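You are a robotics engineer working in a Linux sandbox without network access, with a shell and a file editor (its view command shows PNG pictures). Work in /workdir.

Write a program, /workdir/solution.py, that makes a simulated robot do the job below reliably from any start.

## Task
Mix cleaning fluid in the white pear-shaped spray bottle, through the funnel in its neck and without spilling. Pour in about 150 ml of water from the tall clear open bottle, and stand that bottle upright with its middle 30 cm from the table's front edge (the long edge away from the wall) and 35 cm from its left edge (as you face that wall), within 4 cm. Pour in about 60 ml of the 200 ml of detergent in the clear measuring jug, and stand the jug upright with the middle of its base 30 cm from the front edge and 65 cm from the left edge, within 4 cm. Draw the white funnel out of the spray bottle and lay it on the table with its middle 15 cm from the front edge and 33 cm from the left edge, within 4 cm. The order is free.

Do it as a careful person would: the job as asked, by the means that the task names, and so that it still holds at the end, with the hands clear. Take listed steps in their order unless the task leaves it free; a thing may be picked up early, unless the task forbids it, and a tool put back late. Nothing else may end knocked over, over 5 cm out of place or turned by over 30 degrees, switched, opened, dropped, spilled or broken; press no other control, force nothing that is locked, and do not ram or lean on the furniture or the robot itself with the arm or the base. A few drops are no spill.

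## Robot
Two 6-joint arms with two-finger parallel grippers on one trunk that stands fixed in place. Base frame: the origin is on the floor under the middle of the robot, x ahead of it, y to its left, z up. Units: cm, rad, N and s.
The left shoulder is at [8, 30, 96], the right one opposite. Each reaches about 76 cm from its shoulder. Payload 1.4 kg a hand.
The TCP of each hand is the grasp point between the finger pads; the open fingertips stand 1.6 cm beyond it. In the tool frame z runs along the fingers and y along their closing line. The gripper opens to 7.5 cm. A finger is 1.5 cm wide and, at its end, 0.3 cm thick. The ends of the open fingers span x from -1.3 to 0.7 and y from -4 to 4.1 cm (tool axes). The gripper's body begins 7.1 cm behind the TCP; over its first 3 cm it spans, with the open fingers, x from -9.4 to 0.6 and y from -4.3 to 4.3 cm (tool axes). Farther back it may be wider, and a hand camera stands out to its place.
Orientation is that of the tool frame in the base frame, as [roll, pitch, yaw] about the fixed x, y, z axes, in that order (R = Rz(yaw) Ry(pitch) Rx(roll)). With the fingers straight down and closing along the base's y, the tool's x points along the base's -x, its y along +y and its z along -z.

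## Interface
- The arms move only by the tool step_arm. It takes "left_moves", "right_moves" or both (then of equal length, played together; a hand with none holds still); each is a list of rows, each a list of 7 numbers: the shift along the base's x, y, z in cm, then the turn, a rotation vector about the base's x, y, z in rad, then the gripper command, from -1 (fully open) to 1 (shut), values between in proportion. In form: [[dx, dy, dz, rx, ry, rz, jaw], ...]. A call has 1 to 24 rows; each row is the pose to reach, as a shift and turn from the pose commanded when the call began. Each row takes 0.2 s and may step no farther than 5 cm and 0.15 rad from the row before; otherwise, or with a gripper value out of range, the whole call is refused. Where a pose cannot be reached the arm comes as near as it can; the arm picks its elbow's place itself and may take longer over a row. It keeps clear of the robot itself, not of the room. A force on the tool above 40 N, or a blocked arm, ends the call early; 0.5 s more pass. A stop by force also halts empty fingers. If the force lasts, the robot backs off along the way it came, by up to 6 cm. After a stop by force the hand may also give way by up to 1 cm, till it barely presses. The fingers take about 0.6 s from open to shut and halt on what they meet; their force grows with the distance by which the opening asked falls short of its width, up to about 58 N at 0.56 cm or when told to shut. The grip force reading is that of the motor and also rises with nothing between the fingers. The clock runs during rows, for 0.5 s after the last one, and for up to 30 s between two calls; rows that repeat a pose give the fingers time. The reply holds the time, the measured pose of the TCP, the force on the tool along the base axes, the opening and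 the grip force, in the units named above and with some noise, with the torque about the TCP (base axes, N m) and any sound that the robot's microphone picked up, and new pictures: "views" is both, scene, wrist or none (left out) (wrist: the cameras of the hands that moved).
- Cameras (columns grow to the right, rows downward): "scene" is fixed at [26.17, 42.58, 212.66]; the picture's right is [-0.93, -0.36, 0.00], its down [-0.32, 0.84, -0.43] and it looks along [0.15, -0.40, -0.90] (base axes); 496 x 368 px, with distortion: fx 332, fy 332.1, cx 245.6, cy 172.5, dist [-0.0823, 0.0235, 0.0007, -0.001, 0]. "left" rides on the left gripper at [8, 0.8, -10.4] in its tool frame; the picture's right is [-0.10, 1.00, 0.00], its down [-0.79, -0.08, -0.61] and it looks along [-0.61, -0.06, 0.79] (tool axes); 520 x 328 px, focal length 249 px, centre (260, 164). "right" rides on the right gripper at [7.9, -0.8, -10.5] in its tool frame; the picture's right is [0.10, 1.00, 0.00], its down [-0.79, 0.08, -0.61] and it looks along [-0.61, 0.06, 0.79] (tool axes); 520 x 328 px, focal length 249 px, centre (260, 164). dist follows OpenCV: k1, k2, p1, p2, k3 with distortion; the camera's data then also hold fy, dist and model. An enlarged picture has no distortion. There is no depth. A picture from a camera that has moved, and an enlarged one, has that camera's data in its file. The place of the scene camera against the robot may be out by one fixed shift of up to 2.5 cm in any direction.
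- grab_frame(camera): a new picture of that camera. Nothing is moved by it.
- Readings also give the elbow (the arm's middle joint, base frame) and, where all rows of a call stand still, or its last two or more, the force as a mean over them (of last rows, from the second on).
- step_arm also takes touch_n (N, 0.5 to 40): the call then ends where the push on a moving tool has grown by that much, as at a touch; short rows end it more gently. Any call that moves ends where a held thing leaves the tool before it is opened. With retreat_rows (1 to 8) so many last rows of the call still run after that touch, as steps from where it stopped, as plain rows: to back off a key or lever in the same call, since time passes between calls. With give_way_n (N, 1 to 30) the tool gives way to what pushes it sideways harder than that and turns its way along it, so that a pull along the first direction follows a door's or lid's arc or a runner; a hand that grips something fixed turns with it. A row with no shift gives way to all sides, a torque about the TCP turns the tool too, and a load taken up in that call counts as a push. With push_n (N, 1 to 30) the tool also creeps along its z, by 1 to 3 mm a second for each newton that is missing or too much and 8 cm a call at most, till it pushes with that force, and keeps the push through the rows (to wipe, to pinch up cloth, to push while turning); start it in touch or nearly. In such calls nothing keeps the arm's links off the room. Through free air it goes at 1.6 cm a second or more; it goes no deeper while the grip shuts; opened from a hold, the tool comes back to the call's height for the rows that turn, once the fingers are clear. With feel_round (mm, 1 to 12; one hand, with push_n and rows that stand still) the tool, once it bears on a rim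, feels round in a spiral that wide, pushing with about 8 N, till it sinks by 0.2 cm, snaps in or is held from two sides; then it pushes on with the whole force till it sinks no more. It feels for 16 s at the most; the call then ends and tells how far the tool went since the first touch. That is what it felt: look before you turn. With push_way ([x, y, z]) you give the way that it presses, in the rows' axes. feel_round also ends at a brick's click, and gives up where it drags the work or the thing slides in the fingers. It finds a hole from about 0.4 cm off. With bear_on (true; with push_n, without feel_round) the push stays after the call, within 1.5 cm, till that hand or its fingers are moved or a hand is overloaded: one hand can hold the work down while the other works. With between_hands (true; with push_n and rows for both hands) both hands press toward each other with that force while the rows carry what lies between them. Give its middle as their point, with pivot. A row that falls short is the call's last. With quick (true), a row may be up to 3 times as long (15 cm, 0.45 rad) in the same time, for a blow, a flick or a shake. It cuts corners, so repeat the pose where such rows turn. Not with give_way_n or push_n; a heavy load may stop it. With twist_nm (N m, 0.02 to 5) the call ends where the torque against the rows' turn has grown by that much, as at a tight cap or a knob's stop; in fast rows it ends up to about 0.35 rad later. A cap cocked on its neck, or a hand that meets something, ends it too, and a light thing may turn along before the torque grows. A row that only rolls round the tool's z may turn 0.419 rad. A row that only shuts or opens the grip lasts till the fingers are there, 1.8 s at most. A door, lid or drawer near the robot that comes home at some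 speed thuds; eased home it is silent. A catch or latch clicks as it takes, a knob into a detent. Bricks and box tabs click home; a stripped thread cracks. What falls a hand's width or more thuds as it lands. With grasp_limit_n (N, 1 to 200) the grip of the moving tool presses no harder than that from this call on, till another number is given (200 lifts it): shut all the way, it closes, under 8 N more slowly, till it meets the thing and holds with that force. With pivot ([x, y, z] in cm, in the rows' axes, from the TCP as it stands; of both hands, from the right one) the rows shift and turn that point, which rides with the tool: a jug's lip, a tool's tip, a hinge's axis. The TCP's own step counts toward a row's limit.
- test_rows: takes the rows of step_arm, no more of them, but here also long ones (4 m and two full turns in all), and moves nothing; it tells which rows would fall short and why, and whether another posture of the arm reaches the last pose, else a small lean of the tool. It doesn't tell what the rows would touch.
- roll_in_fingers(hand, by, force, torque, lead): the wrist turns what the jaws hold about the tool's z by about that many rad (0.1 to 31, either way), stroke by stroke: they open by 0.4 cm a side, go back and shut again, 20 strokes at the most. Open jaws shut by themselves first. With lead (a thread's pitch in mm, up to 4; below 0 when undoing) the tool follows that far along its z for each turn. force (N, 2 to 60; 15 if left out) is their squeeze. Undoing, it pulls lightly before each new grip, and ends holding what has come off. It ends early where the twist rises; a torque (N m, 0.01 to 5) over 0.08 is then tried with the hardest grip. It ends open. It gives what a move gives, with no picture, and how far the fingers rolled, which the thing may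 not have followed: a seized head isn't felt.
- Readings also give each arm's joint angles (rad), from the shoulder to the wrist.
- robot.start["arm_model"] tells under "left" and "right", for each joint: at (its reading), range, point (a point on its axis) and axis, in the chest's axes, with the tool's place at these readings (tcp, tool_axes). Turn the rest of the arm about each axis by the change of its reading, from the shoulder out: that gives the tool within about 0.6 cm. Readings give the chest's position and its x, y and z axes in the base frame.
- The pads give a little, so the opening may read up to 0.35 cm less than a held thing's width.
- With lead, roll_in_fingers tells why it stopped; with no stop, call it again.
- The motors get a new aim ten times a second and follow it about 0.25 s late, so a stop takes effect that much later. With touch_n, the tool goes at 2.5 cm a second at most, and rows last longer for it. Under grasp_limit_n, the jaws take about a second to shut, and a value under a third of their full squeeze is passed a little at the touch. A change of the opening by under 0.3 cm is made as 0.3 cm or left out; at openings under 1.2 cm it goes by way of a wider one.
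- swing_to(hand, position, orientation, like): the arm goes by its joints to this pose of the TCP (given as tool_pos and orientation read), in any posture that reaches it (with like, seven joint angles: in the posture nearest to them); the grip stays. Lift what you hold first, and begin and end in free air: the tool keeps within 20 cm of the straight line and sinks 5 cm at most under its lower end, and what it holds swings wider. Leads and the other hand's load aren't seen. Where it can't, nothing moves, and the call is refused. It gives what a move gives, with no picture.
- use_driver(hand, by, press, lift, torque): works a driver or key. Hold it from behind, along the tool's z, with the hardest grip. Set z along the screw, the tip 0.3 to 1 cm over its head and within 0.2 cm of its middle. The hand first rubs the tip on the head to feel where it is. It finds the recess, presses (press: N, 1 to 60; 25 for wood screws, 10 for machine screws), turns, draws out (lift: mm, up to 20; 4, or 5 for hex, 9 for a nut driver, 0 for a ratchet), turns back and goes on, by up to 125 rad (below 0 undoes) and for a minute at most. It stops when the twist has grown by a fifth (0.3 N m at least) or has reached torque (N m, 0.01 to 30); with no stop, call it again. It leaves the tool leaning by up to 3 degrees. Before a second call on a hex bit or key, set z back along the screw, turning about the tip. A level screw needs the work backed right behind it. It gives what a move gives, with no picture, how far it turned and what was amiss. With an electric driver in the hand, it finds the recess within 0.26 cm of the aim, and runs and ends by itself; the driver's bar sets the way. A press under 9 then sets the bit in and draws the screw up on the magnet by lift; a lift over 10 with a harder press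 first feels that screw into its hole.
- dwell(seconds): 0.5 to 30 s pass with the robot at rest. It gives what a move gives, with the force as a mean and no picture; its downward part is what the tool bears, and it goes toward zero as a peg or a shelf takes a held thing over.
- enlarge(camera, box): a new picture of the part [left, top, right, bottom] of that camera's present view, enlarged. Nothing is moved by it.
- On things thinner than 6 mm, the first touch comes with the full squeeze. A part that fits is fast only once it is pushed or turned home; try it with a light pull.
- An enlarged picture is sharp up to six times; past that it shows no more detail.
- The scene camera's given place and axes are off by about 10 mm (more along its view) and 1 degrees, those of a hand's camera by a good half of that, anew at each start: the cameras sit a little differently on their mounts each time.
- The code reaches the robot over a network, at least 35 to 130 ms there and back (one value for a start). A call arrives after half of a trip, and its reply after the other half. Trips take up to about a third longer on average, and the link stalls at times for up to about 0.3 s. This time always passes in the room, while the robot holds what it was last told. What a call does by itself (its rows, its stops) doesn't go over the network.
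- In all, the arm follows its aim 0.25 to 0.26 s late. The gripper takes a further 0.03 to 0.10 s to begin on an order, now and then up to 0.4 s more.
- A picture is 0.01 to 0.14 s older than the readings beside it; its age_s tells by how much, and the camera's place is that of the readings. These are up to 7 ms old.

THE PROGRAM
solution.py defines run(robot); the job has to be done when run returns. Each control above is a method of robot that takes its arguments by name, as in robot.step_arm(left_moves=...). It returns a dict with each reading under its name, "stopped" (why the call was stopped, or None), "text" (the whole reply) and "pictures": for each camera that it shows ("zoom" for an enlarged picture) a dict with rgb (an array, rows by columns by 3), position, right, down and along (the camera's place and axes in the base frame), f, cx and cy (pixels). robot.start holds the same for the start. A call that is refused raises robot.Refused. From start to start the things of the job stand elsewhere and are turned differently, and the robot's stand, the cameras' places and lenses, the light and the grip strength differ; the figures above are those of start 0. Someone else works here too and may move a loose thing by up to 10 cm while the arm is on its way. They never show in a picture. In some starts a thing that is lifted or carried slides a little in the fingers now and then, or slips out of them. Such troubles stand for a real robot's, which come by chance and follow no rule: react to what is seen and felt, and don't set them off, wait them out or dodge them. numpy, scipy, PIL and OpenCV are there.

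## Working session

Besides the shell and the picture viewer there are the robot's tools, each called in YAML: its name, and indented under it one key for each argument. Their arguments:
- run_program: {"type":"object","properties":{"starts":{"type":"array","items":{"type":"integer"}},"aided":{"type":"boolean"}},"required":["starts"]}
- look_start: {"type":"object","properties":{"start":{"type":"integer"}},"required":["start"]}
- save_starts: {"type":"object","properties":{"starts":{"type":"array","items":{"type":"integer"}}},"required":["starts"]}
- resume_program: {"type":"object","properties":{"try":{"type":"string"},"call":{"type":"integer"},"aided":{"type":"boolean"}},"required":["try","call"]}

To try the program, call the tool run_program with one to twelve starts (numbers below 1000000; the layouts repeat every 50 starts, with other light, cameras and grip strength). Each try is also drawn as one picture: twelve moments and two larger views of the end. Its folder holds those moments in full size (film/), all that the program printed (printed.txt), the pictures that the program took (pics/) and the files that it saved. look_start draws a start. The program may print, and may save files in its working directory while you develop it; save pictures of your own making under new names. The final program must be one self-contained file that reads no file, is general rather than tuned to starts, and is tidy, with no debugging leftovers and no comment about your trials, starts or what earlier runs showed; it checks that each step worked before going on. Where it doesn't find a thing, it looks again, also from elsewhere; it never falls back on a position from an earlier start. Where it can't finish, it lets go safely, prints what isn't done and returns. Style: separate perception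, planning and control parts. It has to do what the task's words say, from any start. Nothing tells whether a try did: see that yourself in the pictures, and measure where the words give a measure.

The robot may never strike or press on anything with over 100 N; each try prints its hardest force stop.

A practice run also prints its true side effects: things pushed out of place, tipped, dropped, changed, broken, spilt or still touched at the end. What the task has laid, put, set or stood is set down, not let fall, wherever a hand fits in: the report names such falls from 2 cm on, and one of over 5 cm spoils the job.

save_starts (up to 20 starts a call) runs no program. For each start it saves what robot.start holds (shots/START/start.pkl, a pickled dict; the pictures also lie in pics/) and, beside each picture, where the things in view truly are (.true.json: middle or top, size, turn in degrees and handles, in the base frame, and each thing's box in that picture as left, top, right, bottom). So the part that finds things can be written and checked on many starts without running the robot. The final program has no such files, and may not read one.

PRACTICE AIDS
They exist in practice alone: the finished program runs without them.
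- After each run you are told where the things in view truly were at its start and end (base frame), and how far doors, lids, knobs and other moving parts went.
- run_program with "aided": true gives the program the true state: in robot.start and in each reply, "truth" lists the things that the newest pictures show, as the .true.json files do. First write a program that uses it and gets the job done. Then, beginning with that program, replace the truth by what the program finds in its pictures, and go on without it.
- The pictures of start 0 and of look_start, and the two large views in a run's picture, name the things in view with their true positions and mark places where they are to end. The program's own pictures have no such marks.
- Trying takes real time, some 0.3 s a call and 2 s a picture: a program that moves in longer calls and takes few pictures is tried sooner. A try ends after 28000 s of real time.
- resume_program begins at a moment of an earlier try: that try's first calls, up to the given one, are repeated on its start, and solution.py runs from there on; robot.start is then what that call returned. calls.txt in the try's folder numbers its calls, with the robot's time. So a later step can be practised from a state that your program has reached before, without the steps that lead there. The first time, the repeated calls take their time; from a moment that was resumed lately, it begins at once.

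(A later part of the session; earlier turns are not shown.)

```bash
    if vessel is JUG and grips and not any(choice.cost < easy for choice in choices):
        choices += turn_choices(world, grips)
    return cheapest(choices, f"handle the {vessel.name}")


def draw_poses('''),
('def funnel_choices(','def draw_choices('),
('''            costs = space.risk(seated @ grip.way).max() + space.risk(draws @ grip.way[-1]).max(1) + 3 * leans
''','''            way = seated @ grip.way
            costs = (space.risk(way).max() + space.blindness(way[:2]).max() + 8 * (way[-1, 2, 2] + 0.5)
                     + space.risk(draws @ grip.way[-1]).max(1) + 3 * leans)
'''),
('''def plan_watch(''','''def pick_up_choices(world, goal):
    """Ways to take the funnel from the table, such that it can be laid at its goal."""
    place = world.places[FUNNEL]
    for arm in world.arms:
        for grip in [*rim_grips(FUNNEL), *stem_grips()]:
            cost = handling_costs(world, arm, FUNNEL, grip, place[None])[0]
            if cost < TOO_RISKY:
                yield Choice(cost + plan_put(world, arm, FUNNEL, grip, goal)[1], arm, grip, place, None)


def plan_watch('''),
('''    costs = space.risk(poses) + (2 * (rays @ heading(stance[0])) ** 2 + 0.005 * (eyes[:, 2] - surface[0, 2]) ** 2
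                                 + 0.004 * (np.linalg.norm(target - eyes, axis=1) - 36) ** 2)[:, None]
''','''    costs = space.risk(poses) + space.blindness(poses)
    costs += (4 * (rays @ heading(stance[0])) ** 2 + 0.005 * (eyes[:, 2] - surface[0, 2]) ** 2
              + 0.004 * (np.linalg.norm(target - eyes, axis=1) - 36) ** 2)[:, None]
'''))
open('/workdir/dev/src/55_dose.py','w').write('''class Dose:
    """How much is to be poured from a vessel, and how far to tip it for the next part of that."""

    def __init__(self, vessel, name, amount, usual_fill):
        self.vessel, self.name, self.amount = vessel, name, amount
        self.volume = usual_fill    # what the vessel holds now
        self.fill = None            # what it was first seen to hold
        self.lag = 0.0              # how much farther it has to be tipped than its shape says
        self.flowed = False

    @property
    def poured(self):
        return 0.0 if self.fill is None else self.fill - self.volume

    @property
    def kept(self):
        """What is to stay in the vessel."""
        return self.volume + self.poured - self.amount

    @property
    def done(self):
        return self.poured > 0.95 * self.amount

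    @property
    def brink(self):
        """The tilt at which it begins to run."""
        return self.vessel.tilt_keeping(self.volume) + self.lag

    @property
    def next_tilt(self):
        missing = self.amount - self.poured
        share = 0.4 if not self.flowed else 0.7 if missing > 0.35 * self.amount else 1.0
        return self.vessel.tilt_keeping(self.volume - share * missing) + self.lag

    def left_at(self, tilt):
        return min(self.volume, self.vessel.capacity(max(tilt - self.lag, 0)))

    def note_level(self, volume):
        self.volume, self.fill = volume, volume if self.fill is None else self.fill

    def note_pour(self, tilt, volume):
        """Learns from a pour at this tilt that left this much."""
        lag = tilt - self.vessel.tilt_keeping(volume)
        ran = self.volume - volume > 0.05 * self.amount
        self.lag, self.flowed = lag if ran else max(lag, self.lag), self.flowed or ran
        self.volume = volume
''')
P
cat > dev/debug.py <<'P'


# ---- dev hooks (appended by build.sh dev) ----
import pickle as _pk, time as _tm, traceback as _tb
np.set_printoptions(precision=2, suppress=True, linewidth=200)
_LOG, _NOW = [], {"t": 0, "truth": {}}
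_out = open("debug.txt", "w")
def _say(*a): print("%5.1f" % _NOW["t"], *a, file=_out, flush=True)
def _p(T): return "%s az%d pitch%d" % (T[:3, 3].round(1), bearing(T[:3, 2]) / DEG, -np.arcsin(np.clip(T[2, 2],-1,1)) / DEG)
def _d(d): return "%s %s" % (d[:3].round(1), (d[3:] / DEG).round(1))
def _n(t): return {SPRAYER: "S", BARE_SPRAYER: "B", JUG: "J", BOTTLE: "W", FUNNEL: "F"}[t]
def _keep(tag, picture, thing, pose, **k):
    _LOG.append(dict(tag=tag, t=_NOW["t"], rgb=picture.rgb.astype("u1"), f=picture.focal, c=picture.centre, hidden=np.packbits(picture.hidden, 1), thing=thing and thing.name, pose=pose, **k))
    return len(_LOG) - 1
def _hook(owner, name):
    def deco(f):
        old = owner[name] if isinstance(owner, dict) else getattr(owner, name)
        new = lambda *a, **k: f(old, *a, **k)
        owner.__setitem__(name, new) if isinstance(owner, dict) else setattr(owner, name, new)
    return deco
_last = {}
@_hook(globals(), "refine")
def _(old, picture, outline, pose_of, *a):
    r = old(picture, outline, pose_of, *a); _last.update(pic=picture, pose=pose_of(r[0]), q=r[1]); return r
@_hook(globals(), "fit")
def _(old, picture, outline, pose_of, *a):
    r = old(picture, outline, pose_of, *a); _last.update(pic=picture, pose=pose_of(r[0]), q=r[1], q0=r[1]); return r
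@_hook(World, "_fit_from")
def _(old, self, arm, thing, *a):
    try: return old(self, arm, thing, *a)
    finally:
        _last["id"] = "#%d q%.2f/%.2f" % (_keep(arm.side, _last["pic"], thing, _last["pose"]), _last["q0"], _last["q"])
        if _last["q0"] < SURE_FROM_HAND: _say("  failed fit", _last["id"])
@_hook(HandCamera, "calibrate")
def _(old, self):
    m = self.mount; r = old(self); _say("calibrate", self.side, "q%.2f" % _last["q"], _d(difference(self.mount, m))); return r
@_hook(globals(), "find_on_table")
def _(old, picture, camera, thing, spots):
    r = old(picture, camera, thing, spots); _last["sq"] = r[1]
    if (r[1] < SURE[thing] + 0.04 or thing is FUNNEL) and picture.rgb.shape[1] < 600: _say("  weak scene fit", _n(thing), r[0][:2, 3], "q%.2f #%d" % (r[1], _keep("scene", picture, thing, inverse(camera) @ r[0])))
    _last["scene"] = picture, inverse(camera) @ r[0]
    return r
@_hook(World, "refresh")
def _(old, self, thing, *a, **k):
    b = self.places.get(thing); r = old(self, thing, *a, **k)
    if r and (b is None or moved(b, self.places[thing]) > 0.5): _say("  scene:", _n(thing), "q%.2f" % _last["sq"], apply(self.places[thing], FUNNEL_MIDDLE if thing is FUNNEL else thing.middle)[:2] - self.table[:2, 3], "yaw %d" % (bearing(self.places[thing][:3, 0]) / DEG), "" if b is None else "MOVED " + _d(difference(self.places[thing], b)) + " #%d" % _keep("scene", _last["scene"][0], thing, _last["scene"][1]))
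    return r
@_hook(World, "survey")
def _(old, self, *a):
    r = old(self, *a); _pk.dump((self.clutter, self.table), open("clutter.pkl", "wb")); return r
@_hook(World, "sight")
def _(old, self, arm, thing, *a, **k):
    r = old(self, arm, thing, *a, **k); _say("sight", arm.side, _n(thing), _last["id"], "surprise %.2f bias" % r, _d(arm.bias)); return r
@_hook(World, "sight_held")
def _(old, self, arm, *a, **k):
    h = arm.hold; old(self, arm, *a, **k); tr = _NOW["truth"].get(arm.held.name, {})
    _say("held", _n(arm.held), _last["id"], _d(difference(arm.hold, h)), "tilt %.1f" % (tilt_of(arm.held_place) / DEG), "true", tr.get("tilt"))
    _LOG[-1].update(place=arm.held_place)
@_hook(World, "watch")
def _(old, self, watcher, arm, again):
    h, b = arm.hold, arm.bias; old(self, watcher, arm, again); tr = _NOW["truth"].get(arm.held.name, {})
    _say("watch", _n(arm.held), _last["id"], "hold " + _d(difference(arm.hold, h)) if again else "bias " + _d(arm.bias - b), "tilt %.1f" % (tilt_of(arm.held_place) / DEG), "true", tr.get("tilt"))
    _LOG[-1].update(place=arm.held_place, true=tr)
@_hook(globals(), "read_gauge")
def _(old, picture, vessel, view, up, expected, doubt):
    r = old(picture, vessel, view, up, expected, doubt)
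    _say("GAUGE", _n(vessel), "#%d" % (len(_LOG) - 1), "%.1f c%.2f expected %.0f" % (*r, expected))
    _LOG[-1].update(gauge=(view, up, expected, doubt), extra=[vessel.waterlines(vessel.filled(r[0], up)[-1] @ up, up)[0][::3]]); return r
@_hook(Dose, "note_pour")
def _(old, self, tilt, volume):
    aimed = self.next_tilt; old(self, tilt, volume); _say("DOSE aimed %.1f tilt %.1f true %s poured %.1f lag %.1f" % (aimed / DEG, tilt / DEG, _last.get("tt"), self.poured, self.lag / DEG))
@_hook(Arm, "wait")
def _(old, self, seconds):
    old(self, seconds)
    if seconds > 3 and self.held: _last["tt"] = _NOW["truth"].get(self.held.name, {}).get("tilt")
@_hook(Arm, "shut")
def _(old, self, thing, grip, place):
    try: old(self, thing, grip, place)
    finally: _say("shut", self.side, _n(thing), self.opening, _p(self.pose), "off", _d(difference(inverse(place) @ self.pose, grip.way[-1])))
@_hook(Arm, "let_go")
def _(old, self, *a):
    _say("let go", self.side, _p(self.pose), "miss", _d(difference(self.reading, self.goal)), "trim", _d(self.trim), _NOW["truth"].get(self.held and self.held.name, {}).get("foot_top_z")); r = self.reading
    old(self, *a); _say("   sprang", _d(difference(self.reading, r)))
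@_hook(Arm, "move")
def _(old, self, *a, **k):
    old(self, *a, **k); d = difference(self.reading, self.goal)
    if np.linalg.norm(d[:3]) > 1.7: _say("  move", self.side, _p(self.goal), "miss", _d(d), "load", self.load[3:])
@_hook(globals(), "cheapest")
def _(old, choices, what):
    r = old(choices, what); _say("plan", what, r.arm.side, "cost %.1f" % r.cost, _p(r.place @ r.grip.way[-1])); return r
@_hook(globals(), "plan_watch")
def _(old, world, watcher, arm, stance, *a):
    r = old(world, watcher, arm, stance, *a); _say("stance", wrap(stance) / DEG, "eye", (r @ watcher.camera.mount)[:3, 3].round()); return r
@_hook(Trouble, "__init__")
def _(old, self, *a): old(self, *a); _say("TROUBLE", *a)
class _Robot:
    def __init__(s, r): s.r = r; s.start = r.start; s.Refused = r.Refused
    def __getattr__(s, n):
        def call(**k):
            r = getattr(s.r, n)(**k); _NOW["t"] = r.get("t", _NOW["t"])
            if r.get("truth"): _NOW["truth"] = {t["name"]: t for t in r["truth"]}
            extra = [l for l in r["text"].split("\n") if not l.startswith(("left_", "right_", "chest", "t:", "left joints", "right joints")) and l.strip()]
            if extra and not r.get("pictures"): _say("  text:", extra)
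            return r
        return call
@_hook(globals(), "run")
def _(old, robot):
    try: old(_Robot(robot))
    except Exception: _say(_tb.format_exc()); print("CRASH", _tb.format_exc()[-300:])
    finally: _pk.dump(_LOG, open("fits.pkl", "wb"))
P
cat > dev/t_plan.py <<'P'
import sys,time; sys.path.insert(0,'/workdir/dev')
from core import *
class Fake:
    def __init__(s,st): s.start=pickle.load(open(f'/workdir/shots/{st}/start.pkl','rb'))
def mk(s,noise=0):
    f=Fake(s%50); arms=[Arm(f,h) for h in SIDES]; w=World(f,arms); tr=truth(s); rng=np.random.default_rng(s)
    for a in arms: a.goal=a.sent=a.reading=rest_pose(a.side); a.bias=noise*rng.normal(0,1,6)*[.7,.7,.6,3.5*DEG,3.5*DEG,.7*DEG]
    w.table=standing([*(tr['T'][:2]+[-40.5,60]),0]); w.places={SPRAYER:tr['S'],JUG:tr['J'],BOTTLE:tr['W']}
    w.clutter=place_balls(w.table,np.c_[lattice([30,32.5,35],[-84,-87,-90],[2]),[2.5]*9]); return w,arms
az=lambda p:bearing(p[:3,2])/DEG
if __name__=='__main__':
  for s in range(int(sys.argv[1]),int(sys.argv[2])):
    if s%50>=40: continue
    w,arms=mk(s,s>=50); G={BOTTLE:apply(w.table,(30,-35,0)),JUG:apply(w.table,(30,-65,0)),FUNNEL:apply(w.table,(15,-33,0))}; t0=time.time(); o='%2d'%s
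    try:
        for v,kept in((BOTTLE,120),(JUG,140)):
            for k in range(4):
                c=plan_vessel(w,v,kept,G[v])
                if c.target is None: break
                o+=' | turn %s %.1f %d>%d'%(c.arm.side[0],c.cost,bearing(-c.place[:3,0])/DEG,bearing(-c.target[:3,0])/DEG); w.places[v]=c.target
            d,cp=plan_pour(w,c.arm,v,c.grip,kept); p,cq=plan_put(w,c.arm,v,c.grip,G[v])
            o+=' | %s %s az%d %.1f pour%d/%d %.1f put%d %.1f'%(v.name[0],c.arm.side[0],az(c.place@c.grip.way[-1]),c.cost-cp-cq,*np.round(wrap(d)/DEG),cp,az(p@c.grip.way[-1]),cq); w.places[v]=p
        c=cheapest(draw_choices(w,G[FUNNEL]),'funnel'); p,cq=plan_put(w,c.arm,FUNNEL,c.grip,G[FUNNEL])
        o+=' | F %s %.1f az%d p%d lean%d put %.1f'%(c.arm.side[0],c.cost-cq,az(c.place@c.grip.way[-1]),round(-np.arcsin(c.grip.way[-1][2,2])/DEG),round(c.target/DEG),cq)
    except (Trouble,ValueError) as e: o+=' !! '+str(e)
    print(o,'%.0fs'%(time.time()-t0))
P
sed -i 's/cam.find(pan,th,spots)/find_on_table(pan,cam.pose,th,spots)/g' dev/t_scene.py; sed -i 's/\]\]\.outline,L/]].side_view,L/' dev/show.py
(python dev/t_scene.py > /tmp/ts.txt 2>&1 &) ; timeout 500 python dev/t_plan.py 50 66; cat /tmp/ts.txt
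```

```text
50 | w l az-10 0.0 pour-96/-12 1.3 put-20 0.0 | m r az-6 0.0 pour112/-12 3.0 put10 0.0 | F l 1.1 az-6 p27 lean8 put 0.1 4s
51 | w l az-5 0.0 pour-88/-12 1.2 put-30 0.0 | m r az-10 0.1 pour-48/6 2.1 put30 0.1 | F l 1.5 az-18 p27 lean8 put 0.1 1s
52 | w l az-14 0.0 pour40/12 2.4 put-39 0.1 | turn r 6.4 171>-120 | m r az-30 0.1 pour104/-18 2.8 put10 0.0 | F l 3.5 az-41 p20 lean16 put 0.0 2s
53 | w l az-10 0.0 pour-96/-12 1.3 put-40 0.1 | m r az-22 0.1 pour-56/12 2.6 put30 0.1 | F r 1.0 az21 p27 lean8 put 0.0 1s
54 | w l az-10 0.0 pour-104/-12 1.3 put-30 0.0 | m r az6 0.0 pour-56/6 2.0 put39 0.1 | F r 0.8 az39 p27 lean8 put 0.0 3s
55 | w l az-24 0.0 pour-96/-12 1.3 put-20 0.0 | turn r 4.2 8>-60 | m r az29 0.1 pour96/0 0.7 put10 0.0 | F r 0.4 az30 p27 lean0 put 0.1 4s
56 | w l az-15 0.0 pour-112/-6 2.2 put-30 0.0 | m r az42 0.3 pour88/-6 0.9 put0 0.0 | F r 0.8 az-20 p27 lean8 put 0.0 2s
57 | w l az-15 0.0 pour-72/-6 2.1 put-30 0.0 | m r az-1 0.0 pour-48/12 3.7 put49 0.3 | F l 1.7 az-58 p20 lean8 put 0.0 4s
58 | w l az-24 0.0 pour-72/-6 2.3 put-20 0.0 | turn r 4.9 -172>-108 | m r az-17 0.0 pour104/-6 1.4 put10 0.0 | F r 0.9 az30 p27 lean8 put 0.3 5s
59 | w l az-5 0.0 pour-72/-6 2.2 put-20 0.0 | m r az-7 0.1 pour-56/6 2.0 put59 0.3 | F r 0.8 az49 p27 lean8 put 0.0 3s
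60 | w l az-10 0.0 pour-64/-12 1.9 put-20 0.0 | turn r 4.7 175>-108 | m r az-17 0.2 pour88/-6 0.9 put20 0.0 | F r 0.8 az39 p27 lean8 put 0.0 5s
61 | w r az34 0.0 pour-104/-12 2.3 put-20 0.5 | turn r 4.5 8>-72 | m r az18 0.2 pour80/0 0.7 put-9 0.0 | F r 2.1 az27 p27 lean16 put 0.0 5s
62 | w l az-5 0.0 pour-88/-12 1.3 put-20 0.0 | turn r 6.0 6>-48 | m r az42 0.1 pour104/-12 2.3 put10 0.0 | F l 1.7 az-39 p20 lean8 put 0.0 4s
63 | w l az-24 0.2 pour-72/-6 2.2 put-20 0.0 | m r az7 0.0 pour-48/12 2.6 put59 0.4 | F r 1.1 az39 p27 lean8 put 0.0 1s
64 | w l az-5 0.0 pour-104/-12 1.3 put-20 0.0 | m l az-82 0.3 pour48/-6 2.0 put-59 0.3 | F l 0.8 az-43 p27 lean8 put 0.0 1s
65 | w r az-4 2.8 pour80/12 1.3 put0 0.8 | m r az6 0.1 pour96/0 0.8 put0 0.0 | F r 0.7 az0 p27 lean0 put 0.1 1s
 2 table err [ 0.28 -1.76] q 0.88 dz 0.3 | S [0.   0.53]   -1 q 0.91/0.27 | J [0.08 0.75]   -1 q 0.89/0.34 | W [0.07 0.55]    0 q 0.48/0.29 3.5s
 4 table err [ 0.43 -0.99] q 0.80 dz -1.5 | S [-0.03  0.11]    0 q 0.95/0.35 | J [-0.09  0.1 ]   -0 q 0.89/0.27 | W [-0.09  0.09]    0 q 0.62/0.45 3.9s
 5 table err [ 2.91 -1.37] q 0.72 dz -0.2 | S [-0.52  0.33]   -0 q 0.90/0.27 | J [-0.39  0.45]   -2 q 0.73/0.28 | W [-0.47  0.14]    0 q 0.48/0.27 4.1s
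 6 table err [ 2.09 -0.49] q 0.71 dz -0.1 | S [-0.02  0.33]   -0 q 0.92/0.35 | J [-0.12  0.41]    0 q 0.83/0.34 | W [-0.11  0.29]    0 q 0.60/0.30 4.1s
 9 table err [-0.13 -1.29] q 0.78 dz 0.5 | S [-0.03  0.45]   -0 q 0.93/0.22 | J [-0.08  0.51]    0 q 0.82/0.30 | W [-0.03  0.59]    0 q 0.55/0.33 3.2s
11 table err [ 0.67 -1.39] q 0.75 dz -0.9 | S [-0.03  0.59]   -0 q 0.88/0.35 | J [-0.12  0.58]   -1 q 0.86/0.24 | W [0.03 0.56]    0 q 0.68/0.33 3.3s
14 table err [0.6  1.13] q 0.77 dz 0.9 | S [-0.01  0.51]   -0 q 0.92/0.30 | J [0.14 0.51]   -0 q 0.85/0.28 | W [-0.1  0.4]    0 q 0.66/0.47 4.0s
15 table err [ 2.51 -1.18] q 0.78 dz 0.6 | S [0.05 0.29]   -0 q 0.77/0.30 | J [0.05 0.59]   -0 q 0.83/0.28 | W [-0.    0.13]    0 q 0.56/0.21 3.3s
18 table err [ 1.92 -1.83] q 0.86 dz -1.4 | S [-0.05  0.49]   -0 q 0.94/0.27 | J [-0.05  0.53]   -0 q 0.83/0.41 | W [-0.11  0.59]   -0 q 0.65/0.42 3.8s
20 table err [-0.15 -0.97] q 0.76 dz 0.5 | S [-0.06  0.29]   -0 q 0.93/0.36 | J [0.14 0.29]    1 q 0.91/0.34 | W [-0.05  0.24]   -0 q 0.64/0.33 3.2s
27 table err [ 0.89 -1.32] q 0.79 dz -0.4 | S [0.06 0.29]    0 q 0.89/0.27 | J [0.2  0.57]    1 q 0.71/0.29 | W [-0.1   0.33]    0 q 0.59/0.34 3.9s
38 table err [-0.38  1.69] q 0.72 dz -0.2 | S [0.01 0.55]   -0 q 0.90/0.26 | J [0.18 0.49]   -0 q 0.89/0.39 | W [0.04 0.4 ]    0 q 0.70/0.36 4.2s
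```

```bash
cd /workdir; ls dev dev/src; wc -l dev/src/*; cat dev/build.sh
```

```text
dev:
__pycache__
build.sh
core.py
debug.py
ed.py
fingerfit.py
g1.py
g2.py
jugfit.py
last.sh
lib.py
lst.py
m.png
m2.png
mJ.png
mS.png
mW.png
mont.py
par.json
rect.py
shapefit.py
show.py
src
src_014
t_bias.py
t_plan.py
t_scene.py
tile.py
x_data.py

dev/src:
10_geometry.py
20_shapes.py
25_things.py
27_robot.py
30_vision.py
32_gauge.py
34_scene.py
36_handcam.py
38_world.py
50_planning.py
55_dose.py
60_control.py
70_handling.py
80_job.py
  121 dev/src/10_geometry.py
   75 dev/src/20_shapes.py
  166 dev/src/25_things.py
   93 dev/src/27_robot.py
  166 dev/src/30_vision.py
   29 dev/src/32_gauge.py
   89 dev/src/34_scene.py
   58 dev/src/36_handcam.py
  169 dev/src/38_world.py
  330 dev/src/50_planning.py
   46 dev/src/55_dose.py
  144 dev/src/60_control.py
  189 dev/src/70_handling.py
  135 dev/src/80_job.py
 1810 total
cd /workdir; python - "$@" <<'P'
import glob,sys
s='\n\n'.join(open(f).read() for f in sorted(glob.glob('dev/src/*.py')))
if sys.argv[1:]: s+=open('dev/debug.py').read()+''.join(open(f).read() for f in sys.argv[2:])
open('solution.py','w').write(s); compile(s,'solution.py','exec'); print(s.count('\n'),'lines')
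P
```

```bash
cd /workdir; cat dev/src/00* dev/src/10* dev/src/20* dev/src/25* dev/src/27* 2>/dev/null
```

```text
"""Mix cleaning fluid in a spray bottle: pour water and detergent through the funnel, then clear it away.

Parts: geometry, models, perception, planning, control, and the job itself.
Lengths are in cm, volumes in ml, forces in N, angles in rad; a pose is a 4 x 4 matrix.
"""
from collections import namedtuple
from contextlib import suppress

import cv2
import numpy as np
from scipy import ndimage
from scipy.sparse.csgraph import dijkstra
from scipy.spatial.distance import cdist
from scipy.spatial.transform import Rotation, Slerp


class Trouble(Exception):
    """A step did not work."""


class Moved(Trouble):
    """A thing is no longer where a step was planned for."""


# ----------------------------------------------------------------------------------------------
# Geometry
# ----------------------------------------------------------------------------------------------

DEG = np.pi / 180
UP = np.array([0.0, 0.0, 1.0])


def unit(v):
    return v / (np.linalg.norm(v, axis=-1, keepdims=True) + 1e-12)


def wrap(angle):
    return (angle + np.pi) % (2 * np.pi) - np.pi


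def heading(angle):
    """The level unit vector(s) at this angle from the x axis."""
    angle = np.asarray(angle, float)
    return np.stack([np.cos(angle), np.sin(angle), np.zeros_like(angle)], -1)


def bearing(v):
    return np.arctan2(v[..., 1], v[..., 0])


def dot(a, b):
    return (a * b).sum(-1)


def make_pose(position=(0, 0, 0), rotvec=(0, 0, 0)):
    """One pose, or a stack of them."""
    position, rotvec = np.broadcast_arrays(position, rotvec)
    pose = np.tile(np.eye(4), position.shape[:-1] + (1, 1))
    turns = Rotation.from_rotvec(np.array(rotvec, float).reshape(-1, 3)).as_matrix()
    pose[..., :3, :3], pose[..., :3, 3] = turns.reshape(position.shape + (3,)), position
    return pose


def shift(x=0.0, y=0.0, z=0.0):
    return make_pose(np.stack(np.broadcast_arrays(x, y, z), -1))


def turn(x=0.0, y=0.0, z=0.0):
    return make_pose(rotvec=np.stack(np.broadcast_arrays(x, y, z), -1))


def inverse(pose):
    return np.linalg.inv(pose)


def apply(pose, points):
    """Points (n, 3) or one point, moved by one pose or by each of a stack of poses."""
    points = np.asarray(points, float)
    if points.ndim == 1:
        return pose[..., :3, :3] @ points + pose[..., :3, 3]
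    return points @ np.swapaxes(pose[..., :3, :3], -1, -2) + pose[..., None, :3, 3]


def nudge(step, centre):
    """The motion that turns by step[3:6] about the centre and shifts by step[0:3]."""
    return make_pose(centre + step[..., :3], step[..., 3:6]) @ make_pose(-centre)


def difference(pose, origin):
    """Shift and rotation vector from one pose to another, in the axes both are given in."""
    rotvec = Rotation.from_matrix(pose[:3, :3] @ origin[:3, :3].T).as_rotvec()
    return np.r_[pose[:3, 3] - origin[:3, 3], rotvec]


def tilt_of(pose):
    return np.arccos(np.clip(pose[2, 2], -1, 1))


def between(start, end, step=2.0, angle=0.08):
    """Evenly spaced poses on the straight way from start (left out) to end."""
    change = difference(end, start)
    count = int(np.ceil(max(np.linalg.norm(change[:3]) / step, np.linalg.norm(change[3:]) / angle, 1)))
    parts = np.linspace(0, 1, count + 1)[1:, None]
    return nudge(parts * change, start[:3, 3]) @ start


def resample(points, spacing):
    """A polyline with its points evenly spaced."""
    points = np.asarray(points, float)
    length = np.r_[0, np.cumsum(np.linalg.norm(np.diff(points, axis=0), axis=1))]
    at = np.linspace(0, length[-1], max(2, int(round(length[-1] / spacing)) + 1))
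    return np.stack([np.interp(at, length, column) for column in points.T], -1)


def lattice(*axes):
    return np.stack(np.meshgrid(*axes, indexing="ij"), -1).reshape(-1, len(axes))


def span(half, step):
    count = int(round(half / step))
    return np.arange(-count, count + 1) * step
# ----------------------------------------------------------------------------------------------
# Models: outlines of the things
#
# An outline is a function from the eye's place to the points and tangents of the edges seen from
# there, all in the thing's own frame: the origin lies under its axis and z points up.
# ----------------------------------------------------------------------------------------------

SPACING = 0.35


def curve(points, spacing=SPACING):
    """An edge that is seen from everywhere."""
    points = resample(points, spacing)
    tangents = unit(np.gradient(points, axis=0))
    return lambda eye: (points, tangents)


def ring(radius, height):
    return curve(radius * heading(np.linspace(0, 2 * np.pi, 90)) + height * UP)


def revolved(profile):
    """The silhouette of a solid of revolution, whose profile lists (radius, height) from below."""
    fine = ndimage.gaussian_filter1d(resample(profile, 0.01), 8, axis=0, mode="nearest")[30:-30]
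    radius, height = fine.T
    inward, outward = unit(np.gradient(fine, axis=0)).T

    def outline(eye):
        cosine = (radius + inward * (eye[2] - height) / np.maximum(outward, 1e-6)) / np.hypot(*eye[:2])
        seen = np.abs(cosine) < 1
        angle = np.arccos(np.clip(cosine, -1, 1))
        steps = np.hypot(0.01, radius * np.gradient(angle)) * seen
        picks = np.unique(np.searchsorted(np.cumsum(steps), np.arange(SPACING / 2, steps.sum(), SPACING)))
        radial = heading(bearing(eye) + np.r_[angle[picks], -angle[picks]])
        picks = np.r_[picks, picks]
        points = radius[picks, None] * radial + height[picks, None] * UP
        return points, unit(np.cross(outward[picks, None] * radial - inward[picks, None] * UP, eye - points))

    return outline


def solid(profile, *details):
    """An opaque solid of revolution, and as much of the details as it does not hide."""
    whole = joined(revolved(profile), *details)
    radius, height = np.transpose(profile)

    def outline(eye):
        points, tangents = whole(eye)
        probes = points + np.arange(1.0, 22.0)[:, None, None] * unit(eye - points)
        walls = np.interp(probes[..., 2], height, radius, left=0, right=0)
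        clear = (np.hypot(probes[..., 0], probes[..., 1]) > walls - 0.1).all(0)
        return points[clear], tangents[clear]

    return outline


def bent_bar(path, thickness, width):
    """The silhouette of an oval bar along a path of (x, z) points; its width lies along y."""
    path = ndimage.gaussian_filter1d(resample(path, SPACING), 1, axis=0, mode="nearest")
    middle = np.insert(path, 1, 0, axis=1)
    along = unit(np.gradient(middle, axis=0))
    wide = np.array([0, width / 2, 0])
    thick = np.cross(along, [0, thickness / 2, 0])

    def outline(eye):
        side = unit(np.cross(along, eye - middle))
        share = unit(np.stack([(side * thick).sum(1), side @ wide], -1))
        reach = share[:, :1] * thick + share[:, 1:] * wide
        return np.r_[middle + reach, middle - reach], np.r_[along, along]

    return outline


def joined(*outlines):
    return lambda eye: tuple(map(np.concatenate, zip(*(outline(eye) for outline in outlines))))
def jug_rim(radius, height):
    """The jug's rim with its spout, which points along x."""
    angle = np.linspace(-np.pi, np.pi, 361)
    return curve((radius + spout_bulge(angle))[:, None] * heading(angle) + height * UP)


def spout_bulge(angle):
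    """How far the jug's rim stands out at this angle from its spout."""
    return np.interp(np.abs(angle) / DEG, [0, 4, 8, 14, 20, 28, 36], [1.22, 1.14, 0.96, 0.61, 0.29, 0.07, 0])


def funnel_rim(height):
    """The funnel's rim with its tab, which points along x."""
    tab = np.r_[[[4.75, -1, 0]], [5.72, 0, 0] + 0.96 * heading(np.linspace(-1.8, 1.8, 20)), [[4.75, 1, 0]]]
    return joined(curve(4.87 * heading(np.linspace(0.25, 2 * np.pi - 0.25, 80)) + height * UP),
                  curve(tab + height * UP, 0.2))


def column(*levels):
    """Balls (x, y, z, radius) on the axis, from (height, radius) pairs."""
    return np.array([(0, 0, height, radius) for height, radius in levels], float)


def wreath(distance, height, radius, count):
    centres = distance * heading(np.arange(count) * 2 * np.pi / count) + height * UP
    return np.c_[centres, np.full(count, radius)]


def place_balls(pose, balls):
    centres = apply(pose, balls[:, :3])
    return np.concatenate([centres, np.broadcast_to(balls[:, 3:], centres[..., :1].shape)], -1)


class Thing:
    """What is known of a thing beforehand: its outline, its weight, and balls that fill it, for keeping clear."""

    def __init__(self, name, height, weight, balls, outline, body=None, side_view=None, rests=(np.eye(4),)):
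        self.name = name
        self.middle = height / 2 * UP
        self.weight = weight
        self.balls = balls
        self.outline = outline
        self.round = body is None
        self.body = body or outline             # the part of the outline that is the same all round
        self.side_view = side_view or outline   # the edges that show best from near by, against the wall
        self.rests = rests                      # the poses in which it may be found on the table

    def load(self, volume=0.0, tilt=0.0):
        """Its centre of gravity and its weight."""
        return np.r_[self.middle, self.weight]


class Vessel(Thing):
    """A thing that is poured from, over a lip on its +x side."""

    CELL = 0.25

    def __init__(self, *traits, bore, **views):
        super().__init__(*traits, **views)
        self.bore = np.array(bore, float)       # (inner radius, height) from the floor up to the lip
        self.lip = np.insert(self.bore[-1], 1, 0)
        heights = np.arange(self.bore[0, 1] + self.CELL / 2, self.lip[2], self.CELL)
        cells = lattice(span(6, self.CELL), span(6, self.CELL), heights)
        shares = np.clip((self.radius_at(cells[:, 2]) - np.hypot(cells[:, 0], cells[:, 1])) / self.CELL + 0.5, 0, 1)
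        self.cells, self.volumes = cells[shares > 0], shares[shares > 0] * self.CELL ** 3

    def radius_at(self, heights):
        return np.interp(heights, self.bore[:, 1], self.bore[:, 0])

    def waterlines(self, levels, up):
        """For each level, measured along up: the loop in which that surface meets the wall and the floor."""
        around, levels = heading(np.arange(0, 360, 4) * DEG), np.reshape(levels, (-1, 1))
        radii = self.bore[0, 0]
        for _ in range(3):
            heights = np.maximum((levels - radii * (around @ up)) / up[2], self.bore[0, 1])
            radii = self.radius_at(heights)
        points = radii[..., None] * around + heights[..., None] * UP
        slope = up * [1, 1, 0]
        return points - (points @ up - levels)[..., None] * slope / max(slope @ slope, 0.01)

    def volume_under(self, level, up):
        """What the vessel holds up to this level; up is given in its own frame."""
        return float(self.volumes @ np.clip((level - self.cells @ up) / self.CELL + 0.5, 0, 1))

    def capacity(self, tilt):
        """What stays in at this tilt toward the lip."""
        up = turn(y=tilt)[2, :3]
        return self.volume_under(self.lip @ up, up)

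    def tilt_keeping(self, volume):
        """The tilt toward the lip at which just this much stays in."""
        tilts = np.arange(100, 10, -2) * DEG
        return float(np.interp(volume, [self.capacity(tilt) for tilt in tilts], tilts))

    def filled(self, volume, up):
        """The cells that this much liquid fills, from the lowest to the highest."""
        order = np.argsort(self.cells @ up)
        return self.cells[order[:np.searchsorted(np.cumsum(self.volumes[order]), volume) + 1]]

    def load(self, volume=0.0, tilt=0.0):
        liquid = LIQUID_WEIGHT * volume
        centre = self.filled(volume, turn(y=tilt)[2, :3]).mean(0)
        return np.r_[(self.weight * self.middle + liquid * centre) / (self.weight + liquid), self.weight + liquid]


LIQUID_WEIGHT = 0.0099  # N / ml
TABLE_HEIGHT = 92.0
TABLE_DEPTH, TABLE_WIDTH, TABLE_THICKNESS = 81.3, 119.4, 1.6

FUNNEL_SEAT = 12.6      # height of the funnel's tip in the spray bottle
FUNNEL_HEIGHT = 9.7
FUNNEL_MIDDLE = (0.95, 0, FUNNEL_HEIGHT / 2)
FUNNEL_CONE = [(1.08, 3.95), (4.6, 8.55), (4.66, 9.55)]
FUNNEL_BALLS = np.r_[column((0.6, 0.7), (2, 0.8), (3.4, 1.1), (5.5, 2.0)), wreath(2.3, 7.3, 1.4, 8),
                     wreath(3.9, 8.8, 1.1, 16), [[5.8, 0, 9.3, 0.9]]]
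FUNNEL_LYING = shift(-4.4, 0, 0.45) @ turn(y=65 * DEG)
FUNNEL_UPTURNED = shift(z=FUNNEL_HEIGHT) @ turn(x=np.pi)
FUNNEL_WALL = [(0, 0), (0.5, 0), (0.72, 3.2)] + FUNNEL_CONE
FUNNEL = Thing("funnel", FUNNEL_HEIGHT, 0.2, FUNNEL_BALLS, solid(FUNNEL_WALL, funnel_rim(FUNNEL_HEIGHT)),
               body=solid(FUNNEL_WALL, ring(4.87, FUNNEL_HEIGHT)),
               rests=[*turn(z=np.arange(0, 360, 15) * DEG) @ FUNNEL_LYING, FUNNEL_UPTURNED])

PEAR = [(0, 0), (4.22, 0), (4.89, 0.5), (5.25, 1.2), (5.4, 2.2), (5.32, 3.5), (4.68, 6), (3.57, 9), (2.35, 12),
        (1.76, 13.5), (1.33, 14.2), (1.33, 16.5)]
BARE_SPRAYER = Thing("spray bottle", 16.5, 0.5, column((3, 5.6), (7, 4.3), (10, 3.2), (12.8, 2.2), (15.3, 1.7)),
                     solid(PEAR, ring(1.3, 16.5)))
SPRAYER_WALL = PEAR + [(radius, height + FUNNEL_SEAT) for radius, height in FUNNEL_CONE]
SPRAYER_TOP = FUNNEL_SEAT + FUNNEL_HEIGHT
SPRAYER = Thing("spray bottle with the funnel", SPRAYER_TOP, 0.7,
                np.r_[BARE_SPRAYER.balls, place_balls(shift(z=FUNNEL_SEAT), FUNNEL_BALLS)],
                solid(SPRAYER_WALL, funnel_rim(SPRAYER_TOP)), body=solid(SPRAYER_WALL, ring(4.87, SPRAYER_TOP)))

BOTTLE = Vessel("water bottle", 22.9, 0.6,
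                np.r_[column(*((height, 3.05) for height in np.linspace(3, 18.4, 8))),
                      wreath(1.9, 1, 1.2, 6), wreath(1.3, 22.1, 1.0, 6)],
                joined(revolved([(0, 0), (2.42, 0), (2.75, 0.17), (2.87, 0.55), (2.87, 19.0), (2.17, 20.3),
                                 (2.12, 22.9), (0, 22.9)]), ring(2.11, 22.85)),
                bore=[(2.75, 1.5), (2.75, 19.0), (2.0, 20.3), (2.0, 22.9)])

JUG_WALL = [(0, 0), (4.75, 0), (5.05, 0.35), (5.95, 14.2)]
JUG_BORE = [(4.78, 0.45), (5.76, 14.4)]
JUG_HANDLE = bent_bar([(-6.2, 13.22), (-7.8, 13.33), (-8.5, 13.2), (-9.1, 12.8), (-9.5, 12.2), (-9.63, 11.5),
                       (-9.3, 3.4)], 1.05, 2.25)
JUG = Vessel("measuring jug", 14.5, 1.75,
             np.r_[wreath(3.6, 1.6, 1.9, 10), wreath(3.4, 5, 2.3, 8), wreath(3.6, 9, 2.3, 8),
                   wreath(4.5, 13, 1.7, 14), [[6.2, 0, 13.7, 1.0], [-7.3, 0, 13.2, 1.2]],
                   [(-9.4, 0, height, 1.2) for height in np.linspace(3.8, 12.5, 6)]],
             solid(JUG_WALL, jug_rim(5.97, 14.47), JUG_HANDLE), body=solid(JUG_WALL, ring(5.97, 14.47)),
             side_view=solid(JUG_BORE, ring(*JUG_BORE[0]), jug_rim(5.82, 14.42), JUG_HANDLE), bore=JUG_BORE)


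def table_outline(eye):
    """The table's silhouette. Its frame lies at the front left corner of the top; x points to the wall."""
    corners = np.array([(0, 0, 0), (0, -TABLE_WIDTH, 0), (TABLE_DEPTH, -TABLE_WIDTH, 0), (TABLE_DEPTH, 0, 0)])
    edges = []
    for start, end in zip(corners, np.roll(corners, -1, 0)):
        along = unit(end - start)
        drop = TABLE_THICKNESS * UP * (np.cross(along, UP) @ (eye - start) > 0)
        edges.append(curve([start + 5 * along - drop, end - 5 * along - drop], 1.0))
    return joined(*edges)(eye)


def standing(places):
    """The pose(s) of a thing upright on the table, from (x, y, yaw)."""
    x, y, yaw = np.moveaxis(np.asarray(places, float), -1, 0)
    return shift(x, y, TABLE_HEIGHT) @ turn(z=yaw)
# ----------------------------------------------------------------------------------------------
# Models: the robot
# ----------------------------------------------------------------------------------------------

SIDES = {"left": 1, "right": -1}
FULL_OPENING = 7.5
FINGER_EDGE = [(-3.86, 0, -3), (-0.65, 0, 1.62), (0.6, 0, 1.6), (0.6, 0.26, 1.6), (0.63, 0.72, -1.13), (0.78, 2.11, -4.8)]


def finger_outline(side):
    """What a hand's camera sees of its open fingers, in the tool's frame. The hands mirror each other."""
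    finger = np.array(FINGER_EDGE) + [0, FULL_OPENING / 2, 0]
    heel = [(1.12, -5.79, -6.3), (-0.4, -5.79, -6.3)]
    carrier = [(1.12, 2.3, -6.5), (1.12, 0.34, -6.5), (1.12, 0.34, -7.1)]
    return joined(*(curve(np.array(edge) * [1, SIDES[side], 1], 0.15)
                    for edge in (finger, finger * [1, -1, 1], heel, carrier)))


def gripper_blocks(opening):
    """The corners of convex blocks that cover the fingers and their rails, in the tool's frame."""
    heel = lattice([-9.4, 1.15], [0, 2.2], [-6.3])
    tip, root = (np.array(corners) + [0, opening / 2, 0] for corners
                 in (FINGER_EDGE[:5], [*FINGER_EDGE[:3], *FINGER_EDGE[4:], (0.8, 2.35, -5.4), *heel]))
    return [tip, root, tip * [1, -1, 1], root * [1, -1, 1], lattice([-9, 1.2], [-6.2, 6.2], [-6.5, -10])]


SHOULDER = np.array([6.0, 30.0, 96.0])      # on the left arm's first axis
SHOULDER_OFFSET, UPPER_ARM, FOREARM, WRIST_LINK, ELBOW_KINK = 2.0, 26.4, 25.23, 7.4, 0.24
WRIST = np.array([-4.4, 0.0, -16.62])       # where the last two axes meet, in the tool's frame
JOINT_RANGES = np.array([(-2.0, 2.0), (-1.536, 1.536), (0.0, 3.054), (-1.536, 1.536), (-1.536, 1.536), (-2.059, 2.059)])
STIFFNESS = np.array([8000, 8000, 8000, 1000, 1000, 1000.0])    # N cm / rad


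def shoulder_of(side):
    return SHOULDER * [1, SIDES[side], 1]


def joints_for(side, poses):
    """The joint angles for poses of the tool, and the room (rad) that they leave; under 0 is out of reach."""
    x, z = poses[..., :3, 0], poses[..., :3, 2]
    wrist = apply(poses, WRIST) - shoulder_of(side)
    swing = bearing(wrist)
    out, across = heading(swing), heading(swing + np.pi / 2)
    rise = np.arctan2(z[..., 2], dot(z, out))
    under = np.sin(rise)[..., None] * out - np.cos(rise)[..., None] * UP
    far = dot(wrist, out) - SHOULDER_OFFSET - WRIST_LINK * np.cos(rise)
    high = wrist[..., 2] - WRIST_LINK * np.sin(rise)
    bend = np.arccos(np.clip((far ** 2 + high ** 2 - UPPER_ARM ** 2 - FOREARM ** 2) / (2 * UPPER_ARM * FOREARM), -1, 1))
    lean = np.arctan2(far, high) - np.arctan2(FOREARM * np.sin(bend), UPPER_ARM + FOREARM * np.cos(bend))
    joints = np.stack([swing, lean, bend + ELBOW_KINK, np.pi / 2 - lean - bend - ELBOW_KINK - rise,
                       np.arcsin(np.clip(dot(z, across), -1, 1)),
                       np.arctan2(dot(np.cross(under, x), z), dot(under, x))], -1)
    room = np.minimum(joints - JOINT_RANGES[:, 0], JOINT_RANGES[:, 1] - joints).min(-1)
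    return joints, np.minimum(room, (UPPER_ARM + FOREARM - np.hypot(far, high)) / 15)


def skeleton(side, joints):
    """For joint angles: a point on each axis, each axis, and the tool's pose."""
    swing, lean, elbow, nod, wave, roll = np.moveaxis(joints, -1, 0)
    first = make_pose(shoulder_of(side)) @ turn(z=swing)
    second = first @ shift(SHOULDER_OFFSET) @ turn(y=lean)
    third = second @ shift(z=UPPER_ARM) @ turn(y=elbow - ELBOW_KINK)
    fourth = third @ shift(z=FOREARM) @ turn(y=nod + ELBOW_KINK)
    fifth = fourth @ shift(z=WRIST_LINK) @ turn(x=-wave)
    points = np.stack([frame[..., :3, 3] for frame in (first, second, third, fourth, fifth, fifth)], -2)
    axes = np.stack([first[..., :3, 2], *[first[..., :3, 1]] * 3, -fifth[..., :3, 0], fifth[..., :3, 2]], -2)
    return points, axes, fifth @ turn(z=roll) @ make_pose(-WRIST)


def sag(side, joints, load):
    """How far the joints give under a load: (x, y, z) in the tool's frame, and the weight."""
    points, axes, tool = skeleton(side, joints)
    centre = (tool @ make_pose(load[..., :3]))[..., None, :3, 3]
    return load[..., 3:] * dot(axes, np.cross(centre - points, -UP)) / STIFFNESS


def hand_balls(opening):
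    finger = np.array([(-0.3, 0, 0.4, 1.2), (-1.2, 0, -2, 1.8), (-1, 0.4, -5, 2.0), (-4.3, 0.4, -5.5, 2.0),
                       (-7.6, 0.2, -7.3, 2.0)]) + [0, opening / 2, 0, 0]
    half = np.r_[finger, [(-1.2, 2.6, -8.3, 2.3), (-4.4, 2.6, -8.3, 2.3), (-7.4, 2.6, -8.3, 2.2)]]
    motor = [(-4.4, 0, -11.5, 3.4), (-4.4, 0, -16, 4.2), (-8.5, 0, -16.6, 3.5)]
    camera = [(1.5, 0, -12.2, 2.0), (5.3, 0, -12.2, 1.8), (9.1, 0, -11.7, 1.8)]
    return np.r_[half, half * [1, -1, 1, 1], motor, camera]


def arm_balls(side, joints):
    """Balls that fill the links of an arm, without its hand."""
    points = skeleton(side, joints)[0]
    shares = np.linspace(0.2, 1, 5)[:, None]
    centres = np.concatenate([points[..., k, None, :] * (1 - shares) + points[..., k + 1, None, :] * shares
                              for k in (1, 2)], -2)
    radii = np.array([5, 5, 5, 5.5, 7.5, 7, 6, 5, 4.5, 4.5])[:, None]
    return np.concatenate([centres, np.broadcast_to(radii, centres[..., :1].shape)], -1)
```

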